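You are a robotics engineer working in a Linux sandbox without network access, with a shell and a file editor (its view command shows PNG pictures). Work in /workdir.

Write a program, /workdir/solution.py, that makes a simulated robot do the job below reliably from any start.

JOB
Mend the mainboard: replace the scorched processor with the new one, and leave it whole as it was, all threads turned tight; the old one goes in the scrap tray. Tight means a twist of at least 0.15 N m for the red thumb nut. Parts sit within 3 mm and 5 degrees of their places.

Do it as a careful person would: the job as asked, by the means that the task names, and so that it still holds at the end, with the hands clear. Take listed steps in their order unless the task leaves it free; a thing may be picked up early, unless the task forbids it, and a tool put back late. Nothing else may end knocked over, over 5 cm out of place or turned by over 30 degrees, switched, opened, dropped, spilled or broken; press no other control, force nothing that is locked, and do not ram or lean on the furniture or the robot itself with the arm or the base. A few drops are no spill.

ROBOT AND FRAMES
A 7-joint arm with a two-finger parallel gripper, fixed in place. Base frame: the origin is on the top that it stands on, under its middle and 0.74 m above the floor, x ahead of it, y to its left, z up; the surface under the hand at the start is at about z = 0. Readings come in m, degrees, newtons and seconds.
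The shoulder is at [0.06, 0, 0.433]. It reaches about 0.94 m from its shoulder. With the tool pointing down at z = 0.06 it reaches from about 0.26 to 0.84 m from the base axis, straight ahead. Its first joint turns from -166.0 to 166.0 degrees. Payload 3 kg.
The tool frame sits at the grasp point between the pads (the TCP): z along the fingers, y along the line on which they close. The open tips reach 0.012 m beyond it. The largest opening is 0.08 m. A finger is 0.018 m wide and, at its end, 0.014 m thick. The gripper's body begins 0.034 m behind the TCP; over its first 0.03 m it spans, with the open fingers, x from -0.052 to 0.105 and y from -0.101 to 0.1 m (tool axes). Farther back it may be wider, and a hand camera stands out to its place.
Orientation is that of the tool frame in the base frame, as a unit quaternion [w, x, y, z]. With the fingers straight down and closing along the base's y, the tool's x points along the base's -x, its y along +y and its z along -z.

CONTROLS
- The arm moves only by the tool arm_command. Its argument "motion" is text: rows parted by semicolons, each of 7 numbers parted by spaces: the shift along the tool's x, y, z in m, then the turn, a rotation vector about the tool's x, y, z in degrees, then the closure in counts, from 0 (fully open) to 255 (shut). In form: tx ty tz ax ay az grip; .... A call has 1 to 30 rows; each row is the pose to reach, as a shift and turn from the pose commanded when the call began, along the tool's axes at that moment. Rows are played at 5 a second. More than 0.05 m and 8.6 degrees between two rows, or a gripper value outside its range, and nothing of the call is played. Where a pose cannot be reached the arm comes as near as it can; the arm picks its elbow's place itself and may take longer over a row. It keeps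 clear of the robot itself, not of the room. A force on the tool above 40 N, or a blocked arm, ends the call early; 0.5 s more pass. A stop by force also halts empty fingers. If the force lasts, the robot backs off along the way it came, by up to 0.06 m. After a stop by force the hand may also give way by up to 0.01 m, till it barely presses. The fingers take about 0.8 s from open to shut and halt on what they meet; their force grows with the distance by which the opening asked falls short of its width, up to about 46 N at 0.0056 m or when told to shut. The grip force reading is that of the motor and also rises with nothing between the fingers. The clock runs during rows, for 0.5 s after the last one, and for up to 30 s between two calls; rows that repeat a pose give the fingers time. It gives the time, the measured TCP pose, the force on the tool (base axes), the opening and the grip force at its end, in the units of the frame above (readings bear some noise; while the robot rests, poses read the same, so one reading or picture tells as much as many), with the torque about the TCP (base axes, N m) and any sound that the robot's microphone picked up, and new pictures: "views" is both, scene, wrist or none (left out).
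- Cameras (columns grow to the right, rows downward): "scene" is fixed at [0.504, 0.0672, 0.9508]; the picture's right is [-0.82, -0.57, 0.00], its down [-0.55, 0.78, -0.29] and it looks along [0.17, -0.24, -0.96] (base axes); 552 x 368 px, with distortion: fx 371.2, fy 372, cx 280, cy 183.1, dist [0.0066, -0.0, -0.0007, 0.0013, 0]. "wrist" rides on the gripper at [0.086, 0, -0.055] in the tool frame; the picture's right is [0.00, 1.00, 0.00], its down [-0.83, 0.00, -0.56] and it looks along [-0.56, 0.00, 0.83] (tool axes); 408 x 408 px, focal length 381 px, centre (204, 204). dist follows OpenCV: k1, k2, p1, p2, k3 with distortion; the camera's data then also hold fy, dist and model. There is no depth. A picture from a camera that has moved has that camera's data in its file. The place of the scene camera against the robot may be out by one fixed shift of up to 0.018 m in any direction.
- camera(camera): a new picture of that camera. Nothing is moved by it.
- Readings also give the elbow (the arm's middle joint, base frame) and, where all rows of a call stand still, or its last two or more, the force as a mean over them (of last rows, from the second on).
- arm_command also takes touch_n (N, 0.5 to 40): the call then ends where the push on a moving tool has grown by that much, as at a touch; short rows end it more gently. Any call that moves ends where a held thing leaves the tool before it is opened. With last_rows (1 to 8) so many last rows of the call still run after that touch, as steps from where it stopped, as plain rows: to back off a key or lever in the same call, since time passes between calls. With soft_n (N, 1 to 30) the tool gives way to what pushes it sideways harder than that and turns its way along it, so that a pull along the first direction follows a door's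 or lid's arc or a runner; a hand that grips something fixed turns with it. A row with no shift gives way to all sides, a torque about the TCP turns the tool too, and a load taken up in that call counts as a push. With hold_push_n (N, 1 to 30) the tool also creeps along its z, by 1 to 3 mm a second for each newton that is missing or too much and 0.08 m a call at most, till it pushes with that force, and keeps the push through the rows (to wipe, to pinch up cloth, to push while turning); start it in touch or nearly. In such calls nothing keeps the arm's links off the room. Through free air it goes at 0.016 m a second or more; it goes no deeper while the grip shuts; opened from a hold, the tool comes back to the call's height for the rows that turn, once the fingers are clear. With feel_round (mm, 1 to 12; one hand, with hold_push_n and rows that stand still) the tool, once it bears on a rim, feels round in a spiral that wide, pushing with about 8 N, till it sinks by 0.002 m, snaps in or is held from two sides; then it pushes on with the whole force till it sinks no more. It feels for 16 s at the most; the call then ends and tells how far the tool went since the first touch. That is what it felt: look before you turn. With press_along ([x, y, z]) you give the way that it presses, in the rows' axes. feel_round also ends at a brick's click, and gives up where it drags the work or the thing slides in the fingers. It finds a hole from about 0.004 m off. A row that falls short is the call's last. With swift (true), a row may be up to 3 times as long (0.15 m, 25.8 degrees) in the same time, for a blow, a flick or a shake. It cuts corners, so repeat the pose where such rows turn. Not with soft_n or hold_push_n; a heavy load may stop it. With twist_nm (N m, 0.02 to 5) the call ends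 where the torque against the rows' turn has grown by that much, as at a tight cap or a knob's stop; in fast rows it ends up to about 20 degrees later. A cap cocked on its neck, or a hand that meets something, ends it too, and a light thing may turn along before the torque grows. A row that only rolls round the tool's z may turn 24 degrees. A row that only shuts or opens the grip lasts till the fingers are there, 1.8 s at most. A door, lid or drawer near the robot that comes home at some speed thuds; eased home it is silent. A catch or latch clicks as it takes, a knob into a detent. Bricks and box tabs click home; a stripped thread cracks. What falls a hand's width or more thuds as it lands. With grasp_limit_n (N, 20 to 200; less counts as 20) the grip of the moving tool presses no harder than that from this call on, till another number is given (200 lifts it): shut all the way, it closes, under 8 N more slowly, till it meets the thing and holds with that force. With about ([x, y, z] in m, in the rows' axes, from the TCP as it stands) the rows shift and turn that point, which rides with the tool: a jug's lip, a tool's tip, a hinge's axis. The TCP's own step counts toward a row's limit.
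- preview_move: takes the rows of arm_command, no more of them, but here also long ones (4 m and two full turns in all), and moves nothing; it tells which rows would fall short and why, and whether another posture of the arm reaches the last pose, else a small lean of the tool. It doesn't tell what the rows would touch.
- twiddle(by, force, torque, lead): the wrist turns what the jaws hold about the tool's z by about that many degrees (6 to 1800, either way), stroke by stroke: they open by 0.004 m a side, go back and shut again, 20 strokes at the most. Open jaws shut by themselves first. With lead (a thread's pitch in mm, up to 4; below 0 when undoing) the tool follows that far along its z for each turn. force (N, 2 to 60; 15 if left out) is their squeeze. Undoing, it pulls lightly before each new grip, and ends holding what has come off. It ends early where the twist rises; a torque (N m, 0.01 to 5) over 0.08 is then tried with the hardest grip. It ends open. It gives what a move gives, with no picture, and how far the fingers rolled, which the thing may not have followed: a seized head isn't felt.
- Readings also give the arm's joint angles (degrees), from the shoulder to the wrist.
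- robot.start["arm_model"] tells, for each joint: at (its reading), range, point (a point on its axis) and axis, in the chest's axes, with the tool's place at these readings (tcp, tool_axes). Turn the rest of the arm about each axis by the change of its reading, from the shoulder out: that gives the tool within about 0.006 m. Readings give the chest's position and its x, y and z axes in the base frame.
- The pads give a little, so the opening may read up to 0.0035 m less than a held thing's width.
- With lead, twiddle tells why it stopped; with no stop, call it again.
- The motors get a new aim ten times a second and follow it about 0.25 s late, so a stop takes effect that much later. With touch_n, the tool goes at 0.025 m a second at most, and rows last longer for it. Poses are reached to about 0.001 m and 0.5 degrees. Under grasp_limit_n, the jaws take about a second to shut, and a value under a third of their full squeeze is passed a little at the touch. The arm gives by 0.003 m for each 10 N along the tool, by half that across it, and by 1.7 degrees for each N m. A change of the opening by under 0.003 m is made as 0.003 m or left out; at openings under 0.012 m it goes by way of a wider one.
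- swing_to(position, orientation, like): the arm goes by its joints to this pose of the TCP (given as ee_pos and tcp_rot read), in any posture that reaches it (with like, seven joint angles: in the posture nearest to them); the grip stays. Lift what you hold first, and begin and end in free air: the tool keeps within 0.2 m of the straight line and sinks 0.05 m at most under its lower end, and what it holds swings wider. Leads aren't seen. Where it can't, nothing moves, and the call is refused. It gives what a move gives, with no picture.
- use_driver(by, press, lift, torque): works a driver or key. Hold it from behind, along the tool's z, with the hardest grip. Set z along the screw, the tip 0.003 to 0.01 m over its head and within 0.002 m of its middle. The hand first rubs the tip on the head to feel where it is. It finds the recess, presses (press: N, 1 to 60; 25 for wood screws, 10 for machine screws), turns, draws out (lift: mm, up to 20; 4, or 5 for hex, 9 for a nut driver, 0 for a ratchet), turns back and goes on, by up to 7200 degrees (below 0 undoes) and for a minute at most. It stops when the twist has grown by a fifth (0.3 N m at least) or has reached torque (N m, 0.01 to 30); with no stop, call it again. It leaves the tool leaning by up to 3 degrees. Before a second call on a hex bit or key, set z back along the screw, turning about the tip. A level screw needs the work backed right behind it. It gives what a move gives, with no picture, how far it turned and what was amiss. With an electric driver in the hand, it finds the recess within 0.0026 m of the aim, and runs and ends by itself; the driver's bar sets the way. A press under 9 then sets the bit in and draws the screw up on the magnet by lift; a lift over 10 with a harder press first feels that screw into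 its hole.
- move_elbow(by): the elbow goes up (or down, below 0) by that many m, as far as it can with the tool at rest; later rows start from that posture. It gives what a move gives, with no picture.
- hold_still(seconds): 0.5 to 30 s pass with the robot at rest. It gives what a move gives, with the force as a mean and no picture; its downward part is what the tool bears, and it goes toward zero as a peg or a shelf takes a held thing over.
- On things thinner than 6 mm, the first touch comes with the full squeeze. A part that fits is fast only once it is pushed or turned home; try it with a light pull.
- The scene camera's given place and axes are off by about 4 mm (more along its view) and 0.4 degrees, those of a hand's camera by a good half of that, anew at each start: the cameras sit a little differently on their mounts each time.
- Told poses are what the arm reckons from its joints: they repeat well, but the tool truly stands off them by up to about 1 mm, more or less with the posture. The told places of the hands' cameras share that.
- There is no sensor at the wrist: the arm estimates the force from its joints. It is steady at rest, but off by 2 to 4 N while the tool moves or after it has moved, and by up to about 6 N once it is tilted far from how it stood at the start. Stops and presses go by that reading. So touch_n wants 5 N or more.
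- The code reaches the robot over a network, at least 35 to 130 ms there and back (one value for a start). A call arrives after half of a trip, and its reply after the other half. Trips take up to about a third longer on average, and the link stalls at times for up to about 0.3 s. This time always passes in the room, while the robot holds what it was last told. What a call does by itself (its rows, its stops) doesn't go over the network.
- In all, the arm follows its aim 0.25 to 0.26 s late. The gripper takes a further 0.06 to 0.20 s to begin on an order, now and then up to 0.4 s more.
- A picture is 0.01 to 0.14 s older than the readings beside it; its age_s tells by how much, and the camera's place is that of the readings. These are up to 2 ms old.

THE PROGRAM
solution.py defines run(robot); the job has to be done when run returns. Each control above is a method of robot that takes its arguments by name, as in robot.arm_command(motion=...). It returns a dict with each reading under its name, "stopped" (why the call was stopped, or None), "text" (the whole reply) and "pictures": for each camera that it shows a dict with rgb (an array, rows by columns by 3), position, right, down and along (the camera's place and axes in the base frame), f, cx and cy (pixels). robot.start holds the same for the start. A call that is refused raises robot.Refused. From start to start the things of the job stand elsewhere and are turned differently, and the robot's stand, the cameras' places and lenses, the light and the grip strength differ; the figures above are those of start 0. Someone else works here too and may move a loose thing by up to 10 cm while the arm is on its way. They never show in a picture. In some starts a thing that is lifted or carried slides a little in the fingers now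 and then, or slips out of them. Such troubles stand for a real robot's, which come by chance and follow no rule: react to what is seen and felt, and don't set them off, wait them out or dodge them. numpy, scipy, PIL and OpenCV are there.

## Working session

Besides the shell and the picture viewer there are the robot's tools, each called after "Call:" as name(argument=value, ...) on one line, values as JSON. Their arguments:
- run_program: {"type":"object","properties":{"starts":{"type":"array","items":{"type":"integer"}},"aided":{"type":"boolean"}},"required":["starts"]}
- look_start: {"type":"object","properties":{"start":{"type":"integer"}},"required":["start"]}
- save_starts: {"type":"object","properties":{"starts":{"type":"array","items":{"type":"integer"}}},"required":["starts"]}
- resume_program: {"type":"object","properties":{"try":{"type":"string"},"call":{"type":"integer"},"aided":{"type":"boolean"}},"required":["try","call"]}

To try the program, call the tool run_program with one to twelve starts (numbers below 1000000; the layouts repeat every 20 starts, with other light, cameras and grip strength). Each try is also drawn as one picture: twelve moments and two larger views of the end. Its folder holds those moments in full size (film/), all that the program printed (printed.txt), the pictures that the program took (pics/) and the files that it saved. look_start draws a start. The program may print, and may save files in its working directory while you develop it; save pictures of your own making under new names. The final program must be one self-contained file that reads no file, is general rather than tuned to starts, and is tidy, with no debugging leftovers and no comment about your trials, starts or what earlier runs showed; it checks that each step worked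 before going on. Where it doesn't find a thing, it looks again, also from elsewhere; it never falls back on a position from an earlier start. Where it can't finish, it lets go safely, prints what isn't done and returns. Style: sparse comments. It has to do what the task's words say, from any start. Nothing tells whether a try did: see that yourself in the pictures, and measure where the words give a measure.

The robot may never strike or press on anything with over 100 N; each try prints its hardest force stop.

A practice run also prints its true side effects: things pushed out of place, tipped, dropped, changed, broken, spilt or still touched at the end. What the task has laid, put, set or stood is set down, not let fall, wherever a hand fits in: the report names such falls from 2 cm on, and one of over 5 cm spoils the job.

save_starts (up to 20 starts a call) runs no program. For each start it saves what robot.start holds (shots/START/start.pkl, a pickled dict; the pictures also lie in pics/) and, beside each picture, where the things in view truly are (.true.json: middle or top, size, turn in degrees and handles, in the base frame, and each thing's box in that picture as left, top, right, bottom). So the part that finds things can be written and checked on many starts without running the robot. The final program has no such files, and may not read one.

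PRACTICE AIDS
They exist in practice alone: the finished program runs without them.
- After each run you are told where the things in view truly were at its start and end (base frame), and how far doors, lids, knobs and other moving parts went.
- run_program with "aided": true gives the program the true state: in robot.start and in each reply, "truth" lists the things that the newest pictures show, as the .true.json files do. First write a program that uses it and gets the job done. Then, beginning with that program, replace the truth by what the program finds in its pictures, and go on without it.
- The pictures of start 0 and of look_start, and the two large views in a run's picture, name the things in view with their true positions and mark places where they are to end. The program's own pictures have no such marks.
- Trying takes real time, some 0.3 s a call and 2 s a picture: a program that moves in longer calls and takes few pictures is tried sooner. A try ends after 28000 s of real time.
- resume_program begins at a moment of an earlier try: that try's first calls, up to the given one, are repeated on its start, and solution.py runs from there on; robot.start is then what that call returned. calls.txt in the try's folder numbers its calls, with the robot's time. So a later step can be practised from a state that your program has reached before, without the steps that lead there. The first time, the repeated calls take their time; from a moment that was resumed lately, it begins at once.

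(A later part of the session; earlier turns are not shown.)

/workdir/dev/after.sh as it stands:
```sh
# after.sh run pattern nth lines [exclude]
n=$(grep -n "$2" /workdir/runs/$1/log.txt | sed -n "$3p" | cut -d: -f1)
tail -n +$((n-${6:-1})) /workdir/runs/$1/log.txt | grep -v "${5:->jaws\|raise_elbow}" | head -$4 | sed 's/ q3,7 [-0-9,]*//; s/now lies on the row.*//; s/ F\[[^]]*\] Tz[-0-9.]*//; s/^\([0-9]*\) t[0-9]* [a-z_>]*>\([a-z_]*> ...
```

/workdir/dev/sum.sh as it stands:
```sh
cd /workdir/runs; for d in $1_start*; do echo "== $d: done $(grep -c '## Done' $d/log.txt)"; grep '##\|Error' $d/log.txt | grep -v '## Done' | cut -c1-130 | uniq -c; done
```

Call:
run_program(starts=[100,101,102,103,104,105,106,107,108,109,110,111], aided=true)

```text
start 100: the program ran to its end; ended at 1187 s after 340 calls; force stops 0; side effects: none; picture: runs/019_start100/film.png
truly, at the start (base frame, m): processor middle [0.725, -0.085, 0.018], turned 180.0 degrees; finned cooler middle [0.63, -0.253, 0.04], turned -180.0 degrees; red thumb nut middle [0.68, -0.253, 0.051], turned -180.0 degrees; red thumb nut middle [0.58, -0.253, 0.051], turned -180.0 degrees; scrap tray top [0.527, -0.094, 0.004], turned -158.0 degrees; scrap tray middle [0.527, -0.094, 0.011], turned -158.0 degrees; mainboard middle [0.63, -0.245, 0.02], turned -180.0 degrees; chip stand middle [0.725, -0.085, 0.008], turned 180.0 degrees; white triac carton middle [0.835, -0.12, 0.009], turned -90.0 degrees; dimmer cover middle [0.297, -0.345, 0.041], turned 180.0 degrees; orange relay middle [0.235, -0.227, 0.014], turned 180.0 degrees; orange fuse carton middle [0.835, -0.25, 0.009], turned -90.0 degrees
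truly, at the end (base frame, m): finned cooler middle [0.629, -0.25, 0.04], turned 179.0 degrees; red thumb nut middle [0.678, -0.25, 0.051], turned -7.0 degrees; red thumb nut middle [0.578, -0.249, 0.05], turned -40.0 degrees; scorched processor middle [0.527, -0.093, 0.007], turned -158.0 degrees; scrap tray top [0.528, -0.094, 0.004], turned -158.0 degrees; mainboard middle [0.628, -0.241, 0.02], turned 179.0 degrees; scrap tray middle [0.528, -0.094, 0.011], turned -158.0 degrees; chip stand middle [0.725, -0.085, 0.008], turned -180.0 degrees; orange fuse carton middle [0.835, -0.25, 0.009], turned -90.0 degrees; leaflet middle [0.66, -0.539, 0.133], turned 180.0 degrees; white triac carton middle [0.835, -0.12, 0.009], turned -90.0 degrees; fuse rest middle [0.37, -0.14, 0.005], turned 180.0 degrees; cartridge fuse middle [0.37, -0.119, 0.011], turned -180.0 degrees; blue mailer right inner wall middle [0.929, -0.159, 0.002], turned to 0.0 degrees (shut 90.0, open 0.0); dimmer cover middle [0.297, -0.345, 0.041], turned 180.0 degrees; ring choke middle [0.3, -0.115, 0.007], turned -180.0 degrees
truly, parts that move: blue mailer right inner wall turns from 90 (shut) to 0 (open) degrees: 0 at the start, 0 to 0 on the way, 0 at the end; blue mailer right back ear turns from 90 (shut) to 0 (open) degrees: 0 at the start, 0 to 0 on the way, 0 at the end; blue mailer right wall top turns from 90 (shut) to 0 (open) degrees: 0 at the start, 0 to 0 on the way, 0 at the end; blue mailer right lid wing turns from 90 (shut) to 0 (open) degrees: 0 at the start, 0 to 0 on the way, 0 at the end; blue mailer lid turns from 90 (shut) to 0 (open) degrees: -0 at the start, -0 to -0 on the way, -0 at the end; blue mailer right front ear turns from 90 (shut) to 0 (open) degrees: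 -0 at the start, -0 to -0 on the way, -0 at the end; blue mailer right outer wall turns from 90 (shut) to 0 (open) degrees: -0 at the start, -0 to -0 on the way, -0 at the end

start 101: the program ran to its end; ended at 1208 s after 359 calls; force stops 0; side effects: none; picture: runs/019_start101/film.png
truly, at the start (base frame, m): processor middle [0.675, -0.085, 0.018], turned 180.0 degrees; finned cooler middle [0.58, -0.253, 0.04], turned -180.0 degrees; red thumb nut middle [0.63, -0.253, 0.051], turned -180.0 degrees; red thumb nut middle [0.53, -0.253, 0.051], turned -180.0 degrees; scrap tray top [0.496, -0.099, 0.004], turned -93.0 degrees; scrap tray middle [0.496, -0.099, 0.011], turned -93.0 degrees; chip stand middle [0.675, -0.085, 0.008], turned 180.0 degrees; cartridge fuse middle [0.32, -0.119, 0.011], turned -180.0 degrees; fuse rest middle [0.32, -0.14, 0.005], turned 180.0 degrees
truly, at the end (base frame, m): finned cooler middle [0.582, -0.255, 0.04], turned 178.0 degrees; red thumb nut middle [0.631, -0.257, 0.05], turned -25.0 degrees; red thumb nut middle [0.531, -0.254, 0.05], turned -15.0 degrees; scorched processor middle [0.496, -0.099, 0.007], turned -93.0 degrees; scrap tray top [0.496, -0.098, 0.004], turned -93.0 degrees; mainboard middle [0.582, -0.247, 0.02], turned 178.0 degrees; scrap tray middle [0.496, -0.098, 0.011], turned -93.0 degrees; chip stand middle [0.675, -0.085, 0.008], turned 180.0 degrees; orange fuse carton middle [0.785, -0.25, 0.009], turned -90.0 degrees; leaflet middle [0.61, -0.539, 0.133], turned 180.0 degrees; white triac carton middle [0.785, -0.12, 0.009], turned -90.0 degrees; fuse rest middle [0.32, -0.14, 0.005], turned 180.0 degrees; cartridge fuse middle [0.32, -0.119, 0.011],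 turned -180.0 degrees; blue mailer right inner wall middle [0.879, -0.159, 0.002], turned to 0.0 degrees (shut 90.0, open 0.0); dimmer cover middle [0.247, -0.345, 0.041], turned 180.0 degrees; ring choke middle [0.25, -0.115, 0.007], turned -180.0 degrees
truly, parts that move: blue mailer right inner wall turns from 90 (shut) to 0 (open) degrees: 0 at the start, 0 to 0 on the way, 0 at the end; blue mailer right wall top turns from 90 (shut) to 0 (open) degrees: 0 at the start, 0 to 0 on the way, 0 at the end; blue mailer right outer wall turns from 90 (shut) to 0 (open) degrees: -0 at the start, -0 to -0 on the way, -0 at the end; blue mailer right back ear turns from 90 (shut) to 0 (open) degrees: 0 at the start, 0 to 0 on the way, 0 at the end

start 102: the program ran to its end; ended at 1282 s after 360 calls; force stops 0; side effects: none; picture: runs/019_start102/film.png
truly, at the start (base frame, m): processor middle [0.725, -0.085, 0.018], turned 180.0 degrees; finned cooler middle [0.63, -0.253, 0.04], turned -180.0 degrees; red thumb nut middle [0.68, -0.253, 0.051], turned -180.0 degrees; red thumb nut middle [0.58, -0.253, 0.051], turned -180.0 degrees; scrap tray top [0.545, -0.093, 0.004], turned 95.0 degrees; scrap tray middle [0.545, -0.093, 0.011], turned 95.0 degrees; ring choke middle [0.3, -0.175, 0.007], turned -180.0 degrees; chip stand middle [0.725, -0.085, 0.008], turned 180.0 degrees; mainboard middle [0.63, -0.245, 0.02], turned -180.0 degrees; orange relay middle [0.235, -0.227, 0.014], turned 180.0 degrees; white triac carton middle [0.835, -0.12, 0.009], turned -90.0 degrees
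truly, at the end (base frame, m): finned cooler middle [0.63, -0.251, 0.04], turned 179.0 degrees; red thumb nut middle [0.679, -0.252, 0.05], turned -2.0 degrees; red thumb nut middle [0.579, -0.25, 0.05], turned -21.0 degrees; scorched processor middle [0.545, -0.093, 0.007], turned 94.0 degrees; scrap tray top [0.545, -0.093, 0.004], turned 95.0 degrees; mainboard middle [0.629, -0.243, 0.02], turned 179.0 degrees; scrap tray middle [0.545, -0.093, 0.011], turned 95.0 degrees; chip stand middle [0.725, -0.085, 0.008], turned -180.0 degrees; orange fuse carton middle [0.835, -0.25, 0.009], turned -90.0 degrees; leaflet middle [0.66, -0.539, 0.133], turned 180.0 degrees; white triac carton middle [0.835, -0.12, 0.009], turned -90.0 degrees; cartridge fuse middle [0.37, -0.163, 0.011], turned -180.0 degrees; fuse rest middle [0.37, -0.14, 0.005], turned 180.0 degrees; cartridge fuse middle [0.37, -0.119, 0.011], turned -180.0 degrees; blue mailer right inner wall middle [0.929, -0.159, 0.002], turned to 0.0 degrees (shut 90.0, open 0.0); dimmer cover middle [0.297, -0.345, 0.041], turned 180.0 degrees
truly, parts that move: blue mailer right inner wall turns from 90 (shut) to 0 (open) degrees: 0 at the start, 0 to 0 on the way, 0 at the end; blue mailer right wall top turns from 90 (shut) to 0 (open) degrees: 0 at the start, 0 to 0 on the way, 0 at the end; blue mailer right back ear turns from 90 (shut) to 0 (open) degrees: 0 at the start, 0 to 0 on the way, 0 at the end; blue mailer right outer wall turns from 90 (shut) to 0 (open) degrees: -0 at the start, -0 to -0 on the way, -0 at the end; blue mailer right lid wing turns from 90 (shut) to 0 (open) degrees: 0 at the start, 0 to 0 on the way, 0 at the end; blue mailer right front ear turns from 90 (shut) to 0 (open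) degrees: -0 at the start, -0 to -0 on the way, -0 at the end; blue mailer front wall turns from 90 (shut) to 0 (open) degrees: 0 at the start, 0 to 0 on the way, 0 at the end

start 103: the program ran to its end; ended at 1324 s after 399 calls; force stops 0; side effects: none; picture: runs/019_start103/film.png
truly, at the start (base frame, m): processor middle [0.625, -0.135, 0.018], turned 180.0 degrees; finned cooler middle [0.53, -0.303, 0.04], turned -180.0 degrees; red thumb nut middle [0.58, -0.303, 0.051], turned -180.0 degrees; red thumb nut middle [0.48, -0.303, 0.051], turned -180.0 degrees; scrap tray top [0.503, -0.105, 0.004], turned -178.0 degrees; scrap tray middle [0.503, -0.105, 0.011], turned -178.0 degrees; chip stand middle [0.625, -0.135, 0.008], turned 180.0 degrees; white triac carton middle [0.735, -0.17, 0.009], turned -90.0 degrees
truly, at the end (base frame, m): finned cooler middle [0.53, -0.299, 0.04], turned 179.0 degrees; red thumb nut middle [0.579, -0.3, 0.051], turned -27.0 degrees; red thumb nut middle [0.479, -0.298, 0.05], turned -45.0 degrees; scorched processor middle [0.504, -0.104, 0.007], turned -178.0 degrees; scrap tray top [0.504, -0.106, 0.004], turned -178.0 degrees; mainboard middle [0.53, -0.291, 0.02], turned 179.0 degrees; chip stand middle [0.625, -0.135, 0.008], turned -180.0 degrees; scrap tray middle [0.504, -0.106, 0.011], turned -178.0 degrees; orange fuse carton middle [0.735, -0.3, 0.009], turned -90.0 degrees; leaflet middle [0.56, -0.589, 0.133], turned 180.0 degrees; white triac carton middle [0.735, -0.17, 0.009], turned -90.0 degrees; blue mailer right inner wall middle [0.829, -0.209, 0.002], turned to 0.0 degrees (shut 90.0, open 0.0); dimmer cover middle [0.197, -0.395, 0.041], turned 180.0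 degrees; blue mailer right wall top middle [0.862, -0.209, 0.002], turned to 0.0 degrees (shut 90.0, open 0.0)
truly, parts that move: blue mailer right inner wall turns from 90 (shut) to 0 (open) degrees: 0 at the start, 0 to 0 on the way, 0 at the end; blue mailer right wall top turns from 90 (shut) to 0 (open) degrees: 0 at the start, 0 to 0 on the way, 0 at the end; blue mailer right back ear turns from 90 (shut) to 0 (open) degrees: 0 at the start, 0 to 0 on the way, 0 at the end; blue mailer right outer wall turns from 90 (shut) to 0 (open) degrees: -0 at the start, -0 to -0 on the way, -0 at the end; blue mailer right lid wing turns from 90 (shut) to 0 (open) degrees: 0 at the start, 0 to 0 on the way, 0 at the end; blue mailer right front ear turns from 90 (shut) to 0 (open) degrees: -0 at the start, -0 to -0 on the way, -0 at the end

start 104: the program ran to its end; ended at 1459 s after 469 calls; force stops 0; side effects: none; picture: runs/019_start104/film.png
truly, at the start (base frame, m): processor middle [0.675, -0.085, 0.018], turned 180.0 degrees; finned cooler middle [0.58, -0.253, 0.04], turned -180.0 degrees; red thumb nut middle [0.63, -0.253, 0.051], turned -180.0 degrees; red thumb nut middle [0.53, -0.253, 0.051], turned -180.0 degrees; scrap tray top [0.51, -0.09, 0.004], turned 78.0 degrees; scrap tray middle [0.51, -0.09, 0.011], turned 78.0 degrees; chip stand middle [0.675, -0.085, 0.008], turned 180.0 degrees; mainboard middle [0.58, -0.245, 0.02], turned -180.0 degrees; white triac carton middle [0.785, -0.12, 0.009], turned -90.0 degrees; cartridge fuse middle [0.32, -0.119, 0.011], turned -180.0 degrees; fuse rest middle [0.32, -0.14, 0.005], turned 180.0 degrees; cartridge fuse middle [0.32, -0.163, 0.011], turned -180.0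 degrees; ring choke middle [0.25, -0.115, 0.007], turned -180.0 degrees; orange fuse carton middle [0.785, -0.25, 0.009], turned -90.0 degrees; ring choke middle [0.25, -0.175, 0.007], turned -180.0 degrees; blue mailer right inner wall middle [0.879, -0.159, 0.002], turned to 0.0 degrees (shut 90.0, open 0.0)
truly, at the end (base frame, m): finned cooler middle [0.581, -0.251, 0.04], turned 179.0 degrees; red thumb nut middle [0.63, -0.251, 0.05], turned -25.0 degrees; red thumb nut middle [0.53, -0.25, 0.05], turned -15.0 degrees; scorched processor middle [0.512, -0.09, 0.007], turned -102.0 degrees; scrap tray top [0.51, -0.09, 0.004], turned 78.0 degrees; mainboard middle [0.58, -0.243, 0.02], turned 179.0 degrees; scrap tray middle [0.51, -0.09, 0.011], turned 78.0 degrees; chip stand middle [0.675, -0.085, 0.008], turned 180.0 degrees; orange fuse carton middle [0.785, -0.25, 0.009], turned -90.0 degrees; leaflet middle [0.61, -0.539, 0.133], turned 180.0 degrees; white triac carton middle [0.785, -0.12, 0.009], turned -90.0 degrees; fuse rest middle [0.32, -0.14, 0.005], turned 180.0 degrees; cartridge fuse middle [0.32, -0.119, 0.011], turned -180.0 degrees; blue mailer right inner wall middle [0.879, -0.159, 0.002], turned to 0.0 degrees (shut 90.0, open 0.0); dimmer cover middle [0.247, -0.345, 0.041], turned 180.0 degrees; blue mailer right wall top middle [0.912, -0.159, 0.002], turned to 0.0 degrees (shut 90.0, open 0.0)
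truly, parts that move: blue mailer right inner wall turns from 90 (shut) to 0 (open) degrees: 0 at the start, 0 to 0 on the way, 0 at the end; blue mailer right wall top turns from 90 (shut) to 0 (open) degrees: 0 at the start, 0 to 0 on the way, 0 at the end; blue mailer right back ear turns from 90 (shut) to 0 (open) degrees: 0 at the start, 0 to 0 on the way, 0 at the end; blue mailer right outer wall turns from 90 (shut) to 0 (open) degrees: -0 at the start, -0 to -0 on the way, -0 at the end; blue mailer right lid wing turns from 90 (shut) to 0 (open) degrees: 0 at the start, 0 to 0 on the way, 0 at the end; blue mailer back wall turns from 90 (shut) to 0 (open) degrees: -0 at the start, -0 to -0 on the way, -0 at the end

start 105: the program ran to its end; ended at 1139 s after 319 calls; force stops 0; side effects: none; picture: runs/019_start105/film.png
truly, at the start (base frame, m): processor middle [0.725, -0.085, 0.018], turned 180.0 degrees; finned cooler middle [0.63, -0.253, 0.04], turned -180.0 degrees; red thumb nut middle [0.68, -0.253, 0.051], turned -180.0 degrees; red thumb nut middle [0.58, -0.253, 0.051], turned -180.0 degrees; scrap tray top [0.578, -0.079, 0.004], turned -179.0 degrees; dimmer cover middle [0.297, -0.345, 0.041], turned 180.0 degrees; cartridge fuse middle [0.37, -0.163, 0.011], turned -180.0 degrees; ring choke middle [0.3, -0.175, 0.007], turned -180.0 degrees; orange relay middle [0.235, -0.227, 0.014], turned 180.0 degrees; fuse rest middle [0.37, -0.14, 0.005], turned 180.0 degrees; cartridge fuse middle [0.37, -0.119, 0.011], turned -180.0 degrees; triac module middle [0.235, -0.175, 0.017], turned 180.0 degrees; ring choke middle [0.3, -0.115, 0.007], turned -180.0 degrees; triac module middle [0.235, -0.115,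 0.017], turned 180.0 degrees; mainboard middle [0.63, -0.245, 0.02], turned -180.0 degrees; scrap tray middle [0.578, -0.079, 0.011], turned -179.0 degrees
truly, at the end (base frame, m): finned cooler middle [0.628, -0.249, 0.04], turned 178.0 degrees; red thumb nut middle [0.678, -0.251, 0.051], turned -17.0 degrees; red thumb nut middle [0.578, -0.247, 0.05], turned -49.0 degrees; scorched processor middle [0.578, -0.078, 0.007], turned 1.0 degrees; scrap tray top [0.577, -0.079, 0.004], turned -179.0 degrees; mainboard middle [0.628, -0.241, 0.02], turned 178.0 degrees; scrap tray middle [0.577, -0.079, 0.011], turned -179.0 degrees; chip stand middle [0.725, -0.085, 0.008], turned 180.0 degrees; orange fuse carton middle [0.835, -0.25, 0.009], turned -90.0 degrees; leaflet middle [0.66, -0.539, 0.133], turned 180.0 degrees; white triac carton middle [0.835, -0.12, 0.009], turned -90.0 degrees; blue mailer right inner wall middle [0.929, -0.159, 0.002], turned to 0.0 degrees (shut 90.0, open 0.0); dimmer cover middle [0.297, -0.345, 0.041], turned 180.0 degrees; blue mailer right wall top middle [0.962, -0.159, 0.002], turned to 0.0 degrees (shut 90.0, open 0.0)
truly, parts that move: blue mailer right inner wall turns from 90 (shut) to 0 (open) degrees: 0 at the start, 0 to 0 on the way, 0 at the end; blue mailer right wall top turns from 90 (shut) to 0 (open) degrees: 0 at the start, 0 to 0 on the way, 0 at the end; blue mailer right back ear turns from 90 (shut) to 0 (open) degrees: 0 at the start, 0 to 0 on the way, 0 at the end; blue mailer right lid wing turns from 90 (shut) to 0 (open) degrees: 0 at the start, 0 to 0 on the way, 0 at the end; blue mailer right outer wall turns from 90 (shut) to 0 (open) degrees: -0 at the start, -0 to -0 on the way, -0 at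 the end; blue mailer right front ear turns from 90 (shut) to 0 (open) degrees: -0 at the start, -0 to -0 on the way, -0 at the end

start 106: the program ran to its end; ended at 1441 s after 516 calls; force stops 0; side effects: none; picture: runs/019_start106/film.png
truly, at the start (base frame, m): processor middle [0.625, -0.085, 0.018], turned 180.0 degrees; finned cooler middle [0.53, -0.253, 0.04], turned -180.0 degrees; red thumb nut middle [0.58, -0.253, 0.051], turned -180.0 degrees; red thumb nut middle [0.48, -0.253, 0.051], turned -180.0 degrees; scrap tray top [0.518, -0.076, 0.004], turned -14.0 degrees; dimmer cover middle [0.197, -0.345, 0.041], turned 180.0 degrees; mainboard middle [0.53, -0.245, 0.02], turned 180.0 degrees; cartridge fuse middle [0.27, -0.163, 0.011], turned -180.0 degrees; fuse rest middle [0.27, -0.14, 0.005], turned 180.0 degrees; cartridge fuse middle [0.27, -0.119, 0.011], turned -180.0 degrees; ring choke middle [0.2, -0.175, 0.007], turned 180.0 degrees; leaflet middle [0.56, -0.539, 0.133], turned 180.0 degrees; orange relay middle [0.135, -0.227, 0.014], turned 180.0 degrees; ring choke middle [0.2, -0.115, 0.007], turned 180.0 degrees; triac module middle [0.135, -0.175, 0.017], turned 180.0 degrees; scrap tray middle [0.518, -0.076, 0.011], turned -14.0 degrees
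truly, at the end (base frame, m): finned cooler middle [0.53, -0.257, 0.04], turned 178.0 degrees; red thumb nut middle [0.581, -0.257, 0.05], turned 164.0 degrees; red thumb nut middle [0.481, -0.254, 0.05], turned 168.0 degrees; scorched processor middle [0.518, -0.076, 0.007], turned -14.0 degrees; scrap tray top [0.518, -0.076, 0.004], turned -14.0 degrees; mainboard middle [0.531, -0.248, 0.02], turned 178.0 degrees; scrap tray middle [0.518, -0.076, 0.011], turned -14.0 degrees; chip stand middle [0.625, -0.085, 0.008], turned 180.0 degrees; orange fuse carton middle [0.735, -0.25, 0.009], turned -90.0 degrees; leaflet middle [0.56, -0.539, 0.133], turned 180.0 degrees; white triac carton middle [0.735, -0.12, 0.009], turned -90.0 degrees; blue mailer right inner wall middle [0.829, -0.159, 0.002], turned to 0.0 degrees (shut 90.0, open 0.0); dimmer cover middle [0.197, -0.345, 0.041], turned 180.0 degrees; blue mailer right wall top middle [0.862, -0.159, 0.002], turned to 0.0 degrees (shut 90.0, open 0.0); ring choke middle [0.2, -0.115, 0.007], turned 180.0 degrees; blue mailer right back ear middle [0.905, -0.245, 0.002], turned to 0.0 degrees (shut 90.0, open 0.0)
truly, parts that move: blue mailer right inner wall turns from 90 (shut) to 0 (open) degrees: 0 at the start, 0 to 0 on the way, 0 at the end; blue mailer right wall top turns from 90 (shut) to 0 (open) degrees: 0 at the start, 0 to 0 on the way, 0 at the end; blue mailer right back ear turns from 90 (shut) to 0 (open) degrees: 0 at the start, 0 to 0 on the way, 0 at the end; blue mailer right outer wall turns from 90 (shut) to 0 (open) degrees: -0 at the start, -0 to -0 on the way, -0 at the end; blue mailer right lid wing turns from 90 (shut) to 0 (open) degrees: 0 at the start, 0 to 0 on the way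, 0 at the end; blue mailer right front ear turns from 90 (shut) to 0 (open) degrees: -0 at the start, -0 to -0 on the way, -0 at the end; blue mailer tuck flap turns from 90 (shut) to 0 (open) degrees: -0 at the start, -0 to -0 on the way, -0 at the end

start 107: the program ran to its end; ended at 1318 s after 415 calls; force stops 0; side effects: none; picture: runs/019_start107/film.png
truly, at the start (base frame, m): processor middle [0.675, -0.085, 0.018], turned 180.0 degrees; finned cooler middle [0.58, -0.253, 0.04], turned -180.0 degrees; red thumb nut middle [0.63, -0.253, 0.051], turned -180.0 degrees; red thumb nut middle [0.53, -0.253, 0.051], turned -180.0 degrees; scrap tray top [0.566, -0.08, 0.004], turned -173.0 degrees; scrap tray middle [0.566, -0.08, 0.011], turned -173.0 degrees; cartridge fuse middle [0.32, -0.119, 0.011], turned -180.0 degrees; chip stand middle [0.675, -0.085, 0.008], turned 180.0 degrees; fuse rest middle [0.32, -0.14, 0.005], turned 180.0 degrees; cartridge fuse middle [0.32, -0.163, 0.011], turned -180.0 degrees; mainboard middle [0.58, -0.245, 0.02], turned -180.0 degrees; ring choke middle [0.25, -0.115, 0.007], turned -180.0 degrees; ring choke middle [0.25, -0.175, 0.007], turned -180.0 degrees; triac module middle [0.185, -0.115, 0.017], turned 180.0 degrees; white triac carton middle [0.785, -0.12, 0.009], turned -90.0 degrees; triac module middle [0.185, -0.175, 0.017], turned 180.0 degrees
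truly, at the end (base frame, m): finned cooler middle [0.58, -0.254, 0.04], turned 178.0 degrees; red thumb nut middle [0.631, -0.255, 0.051], turned -43.0 degrees; red thumb nut middle [0.531, -0.252, 0.05], turned -40.0 degrees; scorched processor middle [0.567, -0.081, 0.007], turned -173.0 degrees; scrap tray top [0.567, -0.081, 0.004], turned -173.0 degrees; mainboard middle [0.581, -0.245, 0.02], turned 178.0 degrees; scrap tray middle [0.567, -0.081, 0.011], turned -173.0 degrees; chip stand middle [0.675, -0.085, 0.008], turned 180.0 degrees; orange fuse carton middle [0.785, -0.25, 0.009], turned -90.0 degrees; leaflet middle [0.61, -0.539, 0.133], turned 180.0 degrees; white triac carton middle [0.785, -0.12, 0.009], turned -90.0 degrees; blue mailer right inner wall middle [0.879, -0.159, 0.002], turned to 0.0 degrees (shut 90.0, open 0.0); dimmer cover middle [0.247, -0.345, 0.041], turned 180.0 degrees; blue mailer right wall top middle [0.912, -0.159, 0.002], turned to 0.0 degrees (shut 90.0, open 0.0); blue mailer right back ear middle [0.955, -0.245, 0.002], turned to 0.0 degrees (shut 90.0, open 0.0)
truly, parts that move: blue mailer right inner wall turns from 90 (shut) to 0 (open) degrees: 0 at the start, 0 to 0 on the way, 0 at the end; blue mailer right wall top turns from 90 (shut) to 0 (open) degrees: 0 at the start, 0 to 0 on the way, 0 at the end; blue mailer right lid wing turns from 90 (shut) to 0 (open) degrees: 0 at the start, 0 to 0 on the way, 0 at the end; blue mailer right back ear turns from 90 (shut) to 0 (open) degrees: 0 at the start, 0 to 0 on the way, 0 at the end; blue mailer right outer wall turns from 90 (shut) to 0 (open) degrees: -0 at the start, -0 to -0 on the way, -0 at the end; blue mailer right front ear turns from 90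 (shut) to 0 (open) degrees: -0 at the start, -0 to -0 on the way, -0 at the end

start 108: the program ran to its end; ended at 887 s after 256 calls; force stops 0; side effects: none; picture: runs/019_start108/film.png
truly, at the start (base frame, m): processor middle [0.625, -0.135, 0.018], turned 180.0 degrees; finned cooler middle [0.53, -0.303, 0.04], turned -180.0 degrees; red thumb nut middle [0.58, -0.303, 0.051], turned -180.0 degrees; red thumb nut middle [0.48, -0.303, 0.051], turned -180.0 degrees; scrap tray top [0.44, -0.144, 0.004], turned 2.0 degrees; dimmer cover middle [0.197, -0.395, 0.041], turned 180.0 degrees; cartridge fuse middle [0.27, -0.213, 0.011], turned -180.0 degrees; ring choke middle [0.2, -0.225, 0.007], turned -180.0 degrees; fuse rest middle [0.27, -0.19, 0.005], turned 180.0 degrees; cartridge fuse middle [0.27, -0.169, 0.011], turned -180.0 degrees; orange relay middle [0.135, -0.277, 0.014], turned 180.0 degrees; triac module middle [0.135, -0.225, 0.017], turned 180.0 degrees; ring choke middle [0.2, -0.165, 0.007], turned -180.0 degrees; triac module middle [0.135, -0.165, 0.017], turned 180.0 degrees; mainboard middle [0.53, -0.295, 0.02], turned -180.0 degrees; scrap tray middle [0.44, -0.144, 0.011], turned 2.0 degrees
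truly, at the end (base frame, m): processor middle [0.53, -0.302, 0.024], turned -180.0 degrees; finned cooler middle [0.662, -0.208, 0.014], turned 60.0 degrees; red thumb nut middle [0.654, -0.267, 0.019], turned 30.0 degrees; scorched processor middle [0.441, -0.143, 0.007], turned -178.0 degrees; scrap tray top [0.443, -0.144, 0.004], turned 2.0 degrees; white triac carton middle [0.735, -0.17, 0.009], turned -90.0 degrees; chip stand middle [0.625, -0.135, 0.008], turned -180.0 degrees; orange fuse carton middle [0.735, -0.3, 0.009], turned -90.0 degrees; mainboard middle [0.53, -0.294, 0.02], turned -180.0 degrees; blue mailer right inner wall middle [0.829, -0.209, 0.002], turned to 0.0 degrees (shut 90.0, open 0.0); blue mailer right wall top middle [0.862, -0.209, 0.002], turned to 0.0 degrees (shut 90.0, open 0.0); scrap tray middle [0.443, -0.144, 0.011], turned 2.0 degrees; blue mailer right outer wall middle [0.896, -0.209, 0.002], turned to -0.0 degrees (shut 90.0, open 0.0); blue mailer right front ear middle [0.905, -0.123, 0.002], turned to -0.0 degrees (shut 90.0, open 0.0); blue mailer right back ear middle [0.905, -0.295, 0.002], turned to 0.0 degrees (shut 90.0, open 0.0); blue mailer right lid wing middle [0.916, -0.382, 0.002], turned to 0.0 degrees (shut 90.0, open 0.0)
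truly, parts that move: blue mailer right inner wall turns from 90 (shut) to 0 (open) degrees: 0 at the start, 0 to 0 on the way, 0 at the end; blue mailer right wall top turns from 90 (shut) to 0 (open) degrees: 0 at the start, 0 to 0 on the way, 0 at the end; blue mailer right back ear turns from 90 (shut) to 0 (open) degrees: 0 at the start, 0 to 0 on the way, 0 at the end; blue mailer right outer wall turns from 90 (shut) to 0 (open) degrees: -0 at the start, -0 to -0 on the way, -0 at the end; blue mailer right lid wing turns from 90 (shut) to 0 (open) degrees: 0 at the start, 0 to 0 on the way, 0 at the end; blue mailer right front ear turns from 90 (shut) to 0 (open) degrees: -0 at the start, -0 to -0 on the way, -0 at the end; blue mailer front wall turns from 90 (shut) to 0 (open) degrees: 0 at the start, 0 to 0 on the way, 0 at the end

start 109: the program ran to its end; ended at 1162 s after 331 calls; force stops 0; side effects: none; picture: runs/019_start109/film.png
truly, at the start (base frame, m): processor middle [0.725, -0.085, 0.018], turned 180.0 degrees; finned cooler middle [0.63, -0.253, 0.04], turned -180.0 degrees; red thumb nut middle [0.68, -0.253, 0.051], turned -180.0 degrees; red thumb nut middle [0.58, -0.253, 0.051], turned -180.0 degrees; scrap tray top [0.567, -0.075, 0.004], turned -126.0 degrees; scrap tray middle [0.567, -0.075, 0.011], turned -126.0 degrees; cartridge fuse middle [0.37, -0.119, 0.011], turned -180.0 degrees; chip stand middle [0.725, -0.085, 0.008], turned 180.0 degrees; fuse rest middle [0.37, -0.14, 0.005], turned 180.0 degrees; ring choke middle [0.3, -0.115, 0.007], turned -180.0 degrees; cartridge fuse middle [0.37, -0.163, 0.011], turned -180.0 degrees
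truly, at the end (base frame, m): finned cooler middle [0.632, -0.252, 0.04], turned -178.0 degrees; red thumb nut middle [0.682, -0.251, 0.051], turned -4.0 degrees; red thumb nut middle [0.582, -0.254, 0.05], turned -58.0 degrees; scorched processor middle [0.568, -0.076, 0.007], turned -126.0 degrees; scrap tray top [0.568, -0.076, 0.004], turned -126.0 degrees; mainboard middle [0.632, -0.244, 0.02], turned -178.0 degrees; scrap tray middle [0.568, -0.076, 0.011], turned -126.0 degrees; chip stand middle [0.725, -0.085, 0.008], turned -180.0 degrees; orange fuse carton middle [0.835, -0.25, 0.009], turned -90.0 degrees; leaflet middle [0.66, -0.539, 0.133], turned 180.0 degrees; white triac carton middle [0.835, -0.12, 0.009], turned -90.0 degrees; fuse rest middle [0.37, -0.14, 0.005], turned 180.0 degrees; cartridge fuse middle [0.37, -0.119, 0.011], turned -180.0 degrees; blue mailer right inner wall middle [0.929, -0.159, 0.002], turned to 0.0 degrees (shut 90.0, open 0.0); dimmer cover middle [0.297, -0.345, 0.041], turned 180.0 degrees; blue mailer right wall top middle [0.962, -0.159, 0.002], turned to 0.0 degrees (shut 90.0, open 0.0)
truly, parts that move: blue mailer right inner wall turns from 90 (shut) to 0 (open) degrees: 0 at the start, 0 to 0 on the way, 0 at the end; blue mailer right lid wing turns from 90 (shut) to 0 (open) degrees: 0 at the start, 0 to 0 on the way, 0 at the end; blue mailer right back ear turns from 90 (shut) to 0 (open) degrees: 0 at the start, 0 to 0 on the way, 0 at the end; blue mailer right wall top turns from 90 (shut) to 0 (open) degrees: 0 at the start, 0 to 0 on the way, 0 at the end; blue mailer right outer wall turns from 90 (shut) to 0 (open) degrees: -0 at the start, -0 to -0 on the way, -0 at the end; blue mailer right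 front ear turns from 90 (shut) to 0 (open) degrees: -0 at the start, -0 to -0 on the way, -0 at the end

start 110: the program ran to its end; ended at 1162 s after 334 calls; force stops 0; side effects: none; picture: runs/019_start110/film.png
truly, at the start (base frame, m): processor middle [0.575, -0.085, 0.018], turned 180.0 degrees; finned cooler middle [0.48, -0.253, 0.04], turned -180.0 degrees; red thumb nut middle [0.53, -0.253, 0.051], turned -180.0 degrees; red thumb nut middle [0.43, -0.253, 0.051], turned -180.0 degrees; scrap tray top [0.416, -0.091, 0.004], turned -125.0 degrees; mainboard middle [0.48, -0.245, 0.02], turned -180.0 degrees; leaflet middle [0.51, -0.539, 0.133], turned 180.0 degrees; dimmer cover middle [0.147, -0.345, 0.041], turned 180.0 degrees; cartridge fuse middle [0.22, -0.163, 0.011], turned -180.0 degrees; scrap tray middle [0.416, -0.091, 0.011], turned -125.0 degrees; fuse rest middle [0.22, -0.14, 0.005], turned 180.0 degrees; cartridge fuse middle [0.22, -0.119, 0.011], turned -180.0 degrees; ring choke middle [0.15, -0.175, 0.007], turned -180.0 degrees; orange relay middle [0.085, -0.227, 0.014], turned 180.0 degrees; ring choke middle [0.15, -0.115, 0.007], turned -180.0 degrees; chip stand middle [0.575, -0.085, 0.008], turned 180.0 degrees
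truly, at the end (base frame, m): finned cooler middle [0.479, -0.256, 0.04], turned 177.0 degrees; red thumb nut middle [0.529, -0.257, 0.051], turned -8.0 degrees; red thumb nut middle [0.429, -0.253, 0.05], turned -25.0 degrees; scorched processor middle [0.416, -0.091, 0.007], turned -125.0 degrees; scrap tray top [0.416, -0.091, 0.004], turned -125.0 degrees; mainboard middle [0.48, -0.247, 0.02], turned 178.0 degrees; scrap tray middle [0.416, -0.091, 0.011], turned -125.0 degrees; chip stand middle [0.575, -0.085, 0.008], turned 180.0 degrees; orange fuse carton middle [0.685, -0.25, 0.009], turned -90.0 degrees; leaflet middle [0.51, -0.539, 0.133], turned 180.0 degrees; white triac carton middle [0.685, -0.12, 0.009], turned -90.0 degrees; fuse rest middle [0.22, -0.14, 0.005], turned 180.0 degrees; cartridge fuse middle [0.22, -0.119, 0.011], turned -180.0 degrees; dimmer cover middle [0.147, -0.345, 0.041], turned 180.0 degrees; blue mailer right inner wall middle [0.779, -0.159, 0.002], turned to 0.0 degrees (shut 90.0, open 0.0); blue mailer right wall top middle [0.812, -0.159, 0.002], turned to 0.0 degrees (shut 90.0, open 0.0)
truly, parts that move: blue mailer right inner wall turns from 90 (shut) to 0 (open) degrees: 0 at the start, 0 to 0 on the way, 0 at the end; blue mailer right wall top turns from 90 (shut) to 0 (open) degrees: 0 at the start, 0 to 0 on the way, 0 at the end; blue mailer right outer wall turns from 90 (shut) to 0 (open) degrees: -0 at the start, -0 to -0 on the way, -0 at the end; blue mailer right back ear turns from 90 (shut) to 0 (open) degrees: 0 at the start, 0 to 0 on the way, 0 at the end; blue mailer right front ear turns from 90 (shut) to 0 (open) degrees: -0 at the start, -0 to -0 on the way, -0 at the end; blue mailer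 right lid wing turns from 90 (shut) to 0 (open) degrees: 0 at the start, 0 to 0 on the way, 0 at the end

start 111: the program ran to its end; ended at 1295 s after 387 calls; force stops 0; side effects: none; picture: runs/019_start111/film.png
truly, at the start (base frame, m): processor middle [0.725, -0.185, 0.018], turned 180.0 degrees; finned cooler middle [0.63, -0.353, 0.04], turned -180.0 degrees; red thumb nut middle [0.68, -0.353, 0.051], turned -180.0 degrees; red thumb nut middle [0.58, -0.353, 0.051], turned -180.0 degrees; scrap tray top [0.523, -0.178, 0.004], turned 167.0 degrees; cartridge fuse middle [0.37, -0.263, 0.011], turned -180.0 degrees; ring choke middle [0.3, -0.275, 0.007], turned -180.0 degrees; dimmer cover middle [0.297, -0.445, 0.041], turned 180.0 degrees; cartridge fuse middle [0.37, -0.219, 0.011], turned -180.0 degrees; fuse rest middle [0.37, -0.24, 0.005], turned 180.0 degrees; ring choke middle [0.3, -0.215, 0.007], turned -180.0 degrees; scrap tray middle [0.523, -0.178, 0.011], turned 167.0 degrees; mainboard middle [0.63, -0.345, 0.02], turned -180.0 degrees; cross screwdriver middle [0.065, -0.5, 0.015], turned -180.0 degrees
truly, at the end (base frame, m): finned cooler middle [0.63, -0.352, 0.04], turned 179.0 degrees; red thumb nut middle [0.679, -0.354, 0.051], turned 178.0 degrees; red thumb nut middle [0.579, -0.352, 0.05], turned -66.0 degrees; scorched processor middle [0.523, -0.178, 0.007], turned -13.0 degrees; mainboard middle [0.629, -0.345, 0.02], turned 179.0 degrees; chip stand middle [0.725, -0.185, 0.008], turned 180.0 degrees; scrap tray middle [0.522, -0.177, 0.011], turned 167.0 degrees; leaflet middle [0.66, -0.639, 0.133], turned 180.0 degrees; white triac carton middle [0.835, -0.22, 0.009], turned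 -90.0 degrees; blue mailer right inner wall middle [0.929, -0.259, 0.002], turned to 0.0 degrees (shut 90.0, open 0.0); dimmer cover middle [0.297, -0.445, 0.041], turned 180.0 degrees; blue mailer right wall top middle [0.962, -0.259, 0.002], turned to 0.0 degrees (shut 90.0, open 0.0)
truly, parts that move: blue mailer right inner wall turns from 90 (shut) to 0 (open) degrees: 0 at the start, 0 to 0 on the way, 0 at the end; blue mailer right wall top turns from 90 (shut) to 0 (open) degrees: 0 at the start, 0 to 0 on the way, 0 at the end; blue mailer right back ear turns from 90 (shut) to 0 (open) degrees: 0 at the start, 0 to 0 on the way, 0 at the end; blue mailer right outer wall turns from 90 (shut) to 0 (open) degrees: -0 at the start, -0 to -0 on the way, -0 at the end; blue mailer right front ear turns from 90 (shut) to 0 (open) degrees: -0 at the start, -0 to -0 on the way, -0 at the end; blue mailer right lid wing turns from 90 (shut) to 0 (open) degrees: 0 at the start, 0 to 0 on the way, 0 at the end
```

```bash
cd /workdir; cat > dev/s2.sh <<'E'
sh /workdir/dev/sum.sh $1 | sed 's/## Mishap: //; s/   */ /' | cut -c1-80 | tr '\n' ';' | sed 's/==/\n==/g; s/FORCED DROP/FD/g; s/processor/p/g'; echo
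E
sh dev/s2.sh 019; for f in runs/019_*/log.txt; do echo $(grep '>> twist' $f | awk '{print $3}'); done;  X='>jaws\|raise_elbow\|\*.*/2[35] first\|PIC\|travel'; sh dev/after.sh 019_start108 'Done: seat' 1 30 "$X"; sh dev/after.sh 019_start108 'Done: lift' 1 8 "$X" 9
```

```text
== 019_start100: done 11;
== 019_start101: done 11; 1 the new p needs a new grip;
== 019_start102: done 11; 1 the part slipped out of the fingers;
== 019_start103: done 11; 1 the part slipped out of the fingers; 1 the first nut needs a new grip;
== 019_start104: done 11; 1 the part slipped out of the fingers; 1 the new p needs a new grip; 1 the part slipped out of the fingers; 1 the new p needs a new grip; 1 the part slipped out of the fingers; 1 the new p needs a new grip; 1 the first nut needs a new grip;
== 019_start105: done 11;
== 019_start106: done 11; 4 the first nut needs a new grip;
== 019_start107: done 11;
== 019_start108: done 6; 1 the part slipped out of the fingers; 1 the new p needs a new grip; 2 the cooler needs a new grip; 1 the cooler found no footing where it was to be set down; 1 the cooler needs a new grip; 1 ## Stopped: there is no room on the bench for the cooler. Not done: put the c;
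== 019_start109: done 11;
== 019_start110: done 11; 1 the part slipped out of the fingers;
== 019_start111: done 11; 2 the new p needs a new grip;
0.06 0.16 0.05 0.30 0.20 -0.04 0.19 0.34 0.20 0.23 0.19
0.00 -0.02 -0.12 0.20 0.21 0.14 0.23 0.22 0.20 0.15 0.34 0.12 0.14 0.19
-0.03 -0.02 -0.15 0.16 0.27 0.05 0.04 0.32 0.21 0.38 0.19 0.27 0.26
0.10 0.00 0.17 0.17 0.41 0.17 0.10 0.12 0.23 0.13 0.15 0.15 0.32
-0.03 -0.05 0.01 0.33 0.17 0.37 0.30 0.17 0.18 0.22 0.25
0.08 0.24 0.20 0.29 0.14 0.28 0.22 0.19 0.15 0.33
-0.04 0.08 -0.01 0.02 -0.03 -0.03 0.02 0.02 0.06 0.19 0.14 0.22 0.19 0.33 0.32 0.09 0.08 0.06 0.26 0.27 0.11 0.19
0.13 0.24 0.03 0.08 0.04 0.02 0.28 0.34 0.03 0.25 0.07 0.08 0.33 0.32 0.13 0.13 0.18 0.36 0.07 -0.03 0.02 0.23

-0.05 0.21 0.06 0.24 0.26 0.04 -0.02 0.23 0.38 0.33 0.26 0.17
0.40 0.20 0.03 0.23 0.14 0.44 0.26 0.01 0.07 0.20 0.18 0.20
0.02 0.19 0.29 0.28 0.14 0.19 -0.04 0.21 0.32 -0.01 -0.01 0.17 0.11 0.20
 fit seated CHIP 0.90/192 [ 530.59 -302.98 20.9 ] y-0.07 tl0.4
## Done: seat the new processor
==== STEP 6 at call 193
 fit measure COOLER 0.88/236 [ 662.62 -392.37 -0.18] y-165.65 tl0.0 *0/1 first 0.88
197 pick>close_on [ 663.1 -392.2 70. ] y-75.7 tl0.1 w63.7/0.1 
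198 close_on>feel {'touch_n': 7} [ 662.7 -392.4 32.4] y-75.7 tl0.0 w63.7/0.1 
199 close_on>feel {'touch_n': 5} [ 662.9 -392.4 20. ] y-75.7 tl0.1 w63.7/0.1 
200 take>grasp {'grasp_limit_n': 35} [ 662.9 -392.5 20. ] y-75.7 tl0.0 w51.8/34.1 
201 take>rise {'touch_n': 12} [ 662.8 -391.9 34.9] y-75.7 tl0.1 w51.8/34.5 
 T finned cooler [ 662. -392. 56.] 15.0 0 [0.043, 0.07]
 fit watch_load COOLER 0.64/109 [ 662.51 -392.3 42.3 ] y-165.26 tl0.1 *0/20 first 0.64
204 park>set_down [ 661.1 -392.8 63. ] y-74.7 tl0.2 w51.8/34.2 
205 set_down>feel {'touch_n': 7} [ 661.6 -392.6 33.1] y-74.7 tl0.2 w51.8/34.6 
206 set_down>feel {'touch_n': 5} [ 662.3 -392.6 20. ] y-74.7 tl0.0 w51.8/34.5 stopped in row 16: TOUCH 
208 release>rise [ 661.4 -392.4 55.1] y-74.7 tl0.1 w64.0/0.0 
## Mishap: the cooler needs a new grip
 T finned cooler [ 662. -392. 14.] 15.0 0 [0.0, 0.027]
 fit measure COOLER 0.88/237 [ 661.81 -392.41 -0.18] y-164.73 tl0.0 *0/1 first 0.88
211 pick>close_on [ 662.5 -391.9 70. ] y-74.7 tl0.3 w64.0/0.1 
212 close_on>feel {'touch_n': 7} [ 662.2 -392.2 32.5] y-74.7 tl0.3 w64.0/0.1 
213 close_on>feel {'touch_n': 5} [ 662.1 -391.9 20. ] y-74.7 tl0.3 w64.0/0.1 
214 take>grasp {'grasp_limit_n': 35} [ 662.1 -392. 20.1] y-74.7 tl0.3 w51.8/33.9 
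215 take>rise {'touch_n': 12} [ 661.5 -392.6 34.5] y-74.7 tl0.3 w51.8/34.2 
 T finned cooler [ 440. -428. 56.] 0.0 0 [0.043, 0.07]
 fit watch_load COOLER 0.77/88 [ 440.34 -428.3 42.69] y-179.72 tl0.1 *0/20 first 0.77
218 park>set_down [ 439.3 -427.1 63.6] y-89.8 tl0.3 w51.8/33.8 
219 set_down>feel {'touch_n': 7} [ 439.8 -427.6 32.9] y-90.3 tl0.4 w51.8/34.0 
220 set_down>feel {'touch_n': 5} [ 439.8 -428.1 20. ] y-90.3 tl0.3 w51.8/33.6 stopped in row 17: TOUCH 
222 release>rise [ 439.7 -427.9 55. ] y-90.3 tl0.3 w63.7/0.0 
## Mishap: the cooler needs a new grip
 T finned cooler [ 662. -391. 57.] 15.0 0 [0.043, 0.071]
 fit watch_load COOLER 0.69/96 [ 662.59 -391.27 43.04] y-164.33 tl0.3 *0/20 first 0.69
124 park>set_down [ 661.5 -392.6 62.3] y-75.8 tl0.4 w51.8/33.8 
125 set_down>feel {'touch_n': 7} [ 662. -393.2 32.7] y-75.8 tl0.4 w51.8/34.8 
126 set_down>feel {'touch_n': 5} [ 662.3 -393.3 19.5] y-75.8 tl0.4 w51.8/34.6 stopped in row 18: TOUCH 
128 release>rise [ 662. -393.2 54.3] y-75.8 tl0.4 w64.0/0.0 
## Done: lift off the cooler
==== STEP 4 at call 128
```

```bash
cd /workdir; for r in 019_start107 019_start110 019_start106 015_start21 015_start32; do echo $r; grep '>> twist\|nip_up>engage>over_board>view' runs/$r/log.txt | sed 's/.*PIC.*/|/; s/.*twist //; s/\[(/(/; s/, 0.0[0-9]*)\]/)/; s/\.0)/)/' | tr '\n' ' '; echo; done; grep -A12 -m1 'wring>grasp' runs/019_start107/log.txt | cut -c1-200
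```

```text
019_start107
| 0.13 (-8) 0.24 (-30) 0.03 (-33) 0.08 (-35) 0.04 (-35) 0.02 (-36) | 0.28 (-33) 0.34 (-38) | 0.03 (-37) 0.25 (-37) 0.07 (-37) 0.08 (-38) 0.33 (-38) | 0.32 (-41) 0.13 (-42) 0.13 (-43) 0.18 (-43) | 0.36 (-39) 0.07 (-39) -0.03 (-40) 0.02 (-40) 0.23 (-40) 
019_start110
| 0.40 (-12) 0.20 (-21) | 0.03 (5) 0.23 (-2) 0.14 (-5) 0.44 (-6) | 0.26 (-23) 0.01 (-23) 0.07 (-23) 0.20 (-24) | 0.18 (-7) 0.20 (-8) 
019_start106
| -0.04 (148) 0.08 (88) -0.01 (27) 0.02 (-32) -0.03 (-92) -0.03 (-152) | 0.02 (135) 0.02 (75) 0.06 (15) 0.19 (-46) 0.14 (-105) 0.22 (-165) | 0.19 (173) 0.33 (170) | 0.32 (170) 0.09 (169) 0.08 (166) 0.06 (164) 0.26 (164) | 0.27 (168) 0.11 (168) 0.19 (168) 
015_start21
| -0.03 (-6) 0.02 (-67) -0.02 (-127) 0.01 (173) -0.03 (112) 0.13 (54) | 0.04 (-113) 0.01 (-173) 0.18 (129) 0.13 (70) 0.18 (45) | 0.16 (56) -0.04 (56) 0.03 (55) 0.13 (55) -0.10 (54) 0.19 (54) | 0.18 (44) 0.14 (44) -0.03 (44) 0.20 (44) | 0.16 (54) 0.19 (53) 
015_start32
| 0.17 (65) 0.33 (43) | 0.18 (-13) 0.18 (-18) | 0.25 (41) 0.26 (41) | 0.03 (-21) 0.28 (-22) 0.31 (-24) 
275 t1145 tighten>nip_up>wring>grasp {'grasp_limit_n': 200} [ 530.3 -252.2   68.4] y4.5 tl0.3 F[-0.4, -2.5, 1.2] Tz-0.01 w20.9/41.5 q3,7 -1,-34 
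276 t1147 tighten>nip_up>wring  [ 530.4 -252.1   68.3] y-55.3 tl0.2 F[-4.7, -0.3, 1.3] Tz0.22 w20.9/42.4 q3,7 -10,11 
277 t1148 tighten>nip_up>wring>jaws  [ 530.5 -252.1   68.4] y-55.4 tl0.2 F[0.4, -0.6, 0.2] Tz0.09 w28.9/0.0 q3,7 -10,11 
278 t1149 tighten>nip_up>wring  [ 531.4 -252.5   67.9] y5.0 tl0.3 F[0.5, -0.5, 1.0] Tz-0.01 w28.9/0.0 q3,7 -0,-34 
   >> twist 0.13 [(-8.0, 0.031)]
280 t1150 tighten>nip_up>wring>grasp {'grasp_limit_n': 200} [ 531.3 -252.3   67.8] y4.4 tl0.4 F[-0.9, 0.6, -0.2] Tz0.07 w20.9/41.9 q3,7 -0,-34 
281 t1152 tighten>nip_up>wring  [ 530.9 -252.7   67.8] y-55.2 tl0.0 F[0.1, -0.2, 1.4] Tz0.38 w21.0/41.9 q3,7 -10,11 
282 t1153 tighten>nip_up>wring>jaws  [ 530.9 -252.7   67.7] y-55.3 tl0.0 F[0.3, 0.0, 1.3] Tz0.14 w28.9/0.0 q3,7 -10,11 
283 t1155 tighten>nip_up>wring  [ 530.9 -252.1   67.7] y5.0 tl0.0 F[-0.2, -0.5, -0.1] Tz0.11 w28.9/0.1 q3,7 -0,-34 
   >> twist 0.24 [(-30.0, 0.031)]
285 t1156 tighten>nip_up>wring>grasp {'grasp_limit_n': 200} [ 530.6 -252.2   68.2] y4.4 tl0.0 F[1.0, -0.1, -0.7] Tz0.15 w20.7/41.9 q3,7 -1,-34 
286 t1158 tighten>nip_up>wring  [ 530.8 -252.7   68.1] y-55.5 tl0.0 F[0.0, -2.9, 1.5] Tz0.12 w20.9/41.8 q3,7 -10,11 
287 t1159 tighten>nip_up>wring>jaws  [ 530.8 -252.4   68. ] y-55.5 tl0.0 F[0.6, -0.3, 0.7] Tz0.09 w28.9/0.2 q3,7 -10,11 
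```

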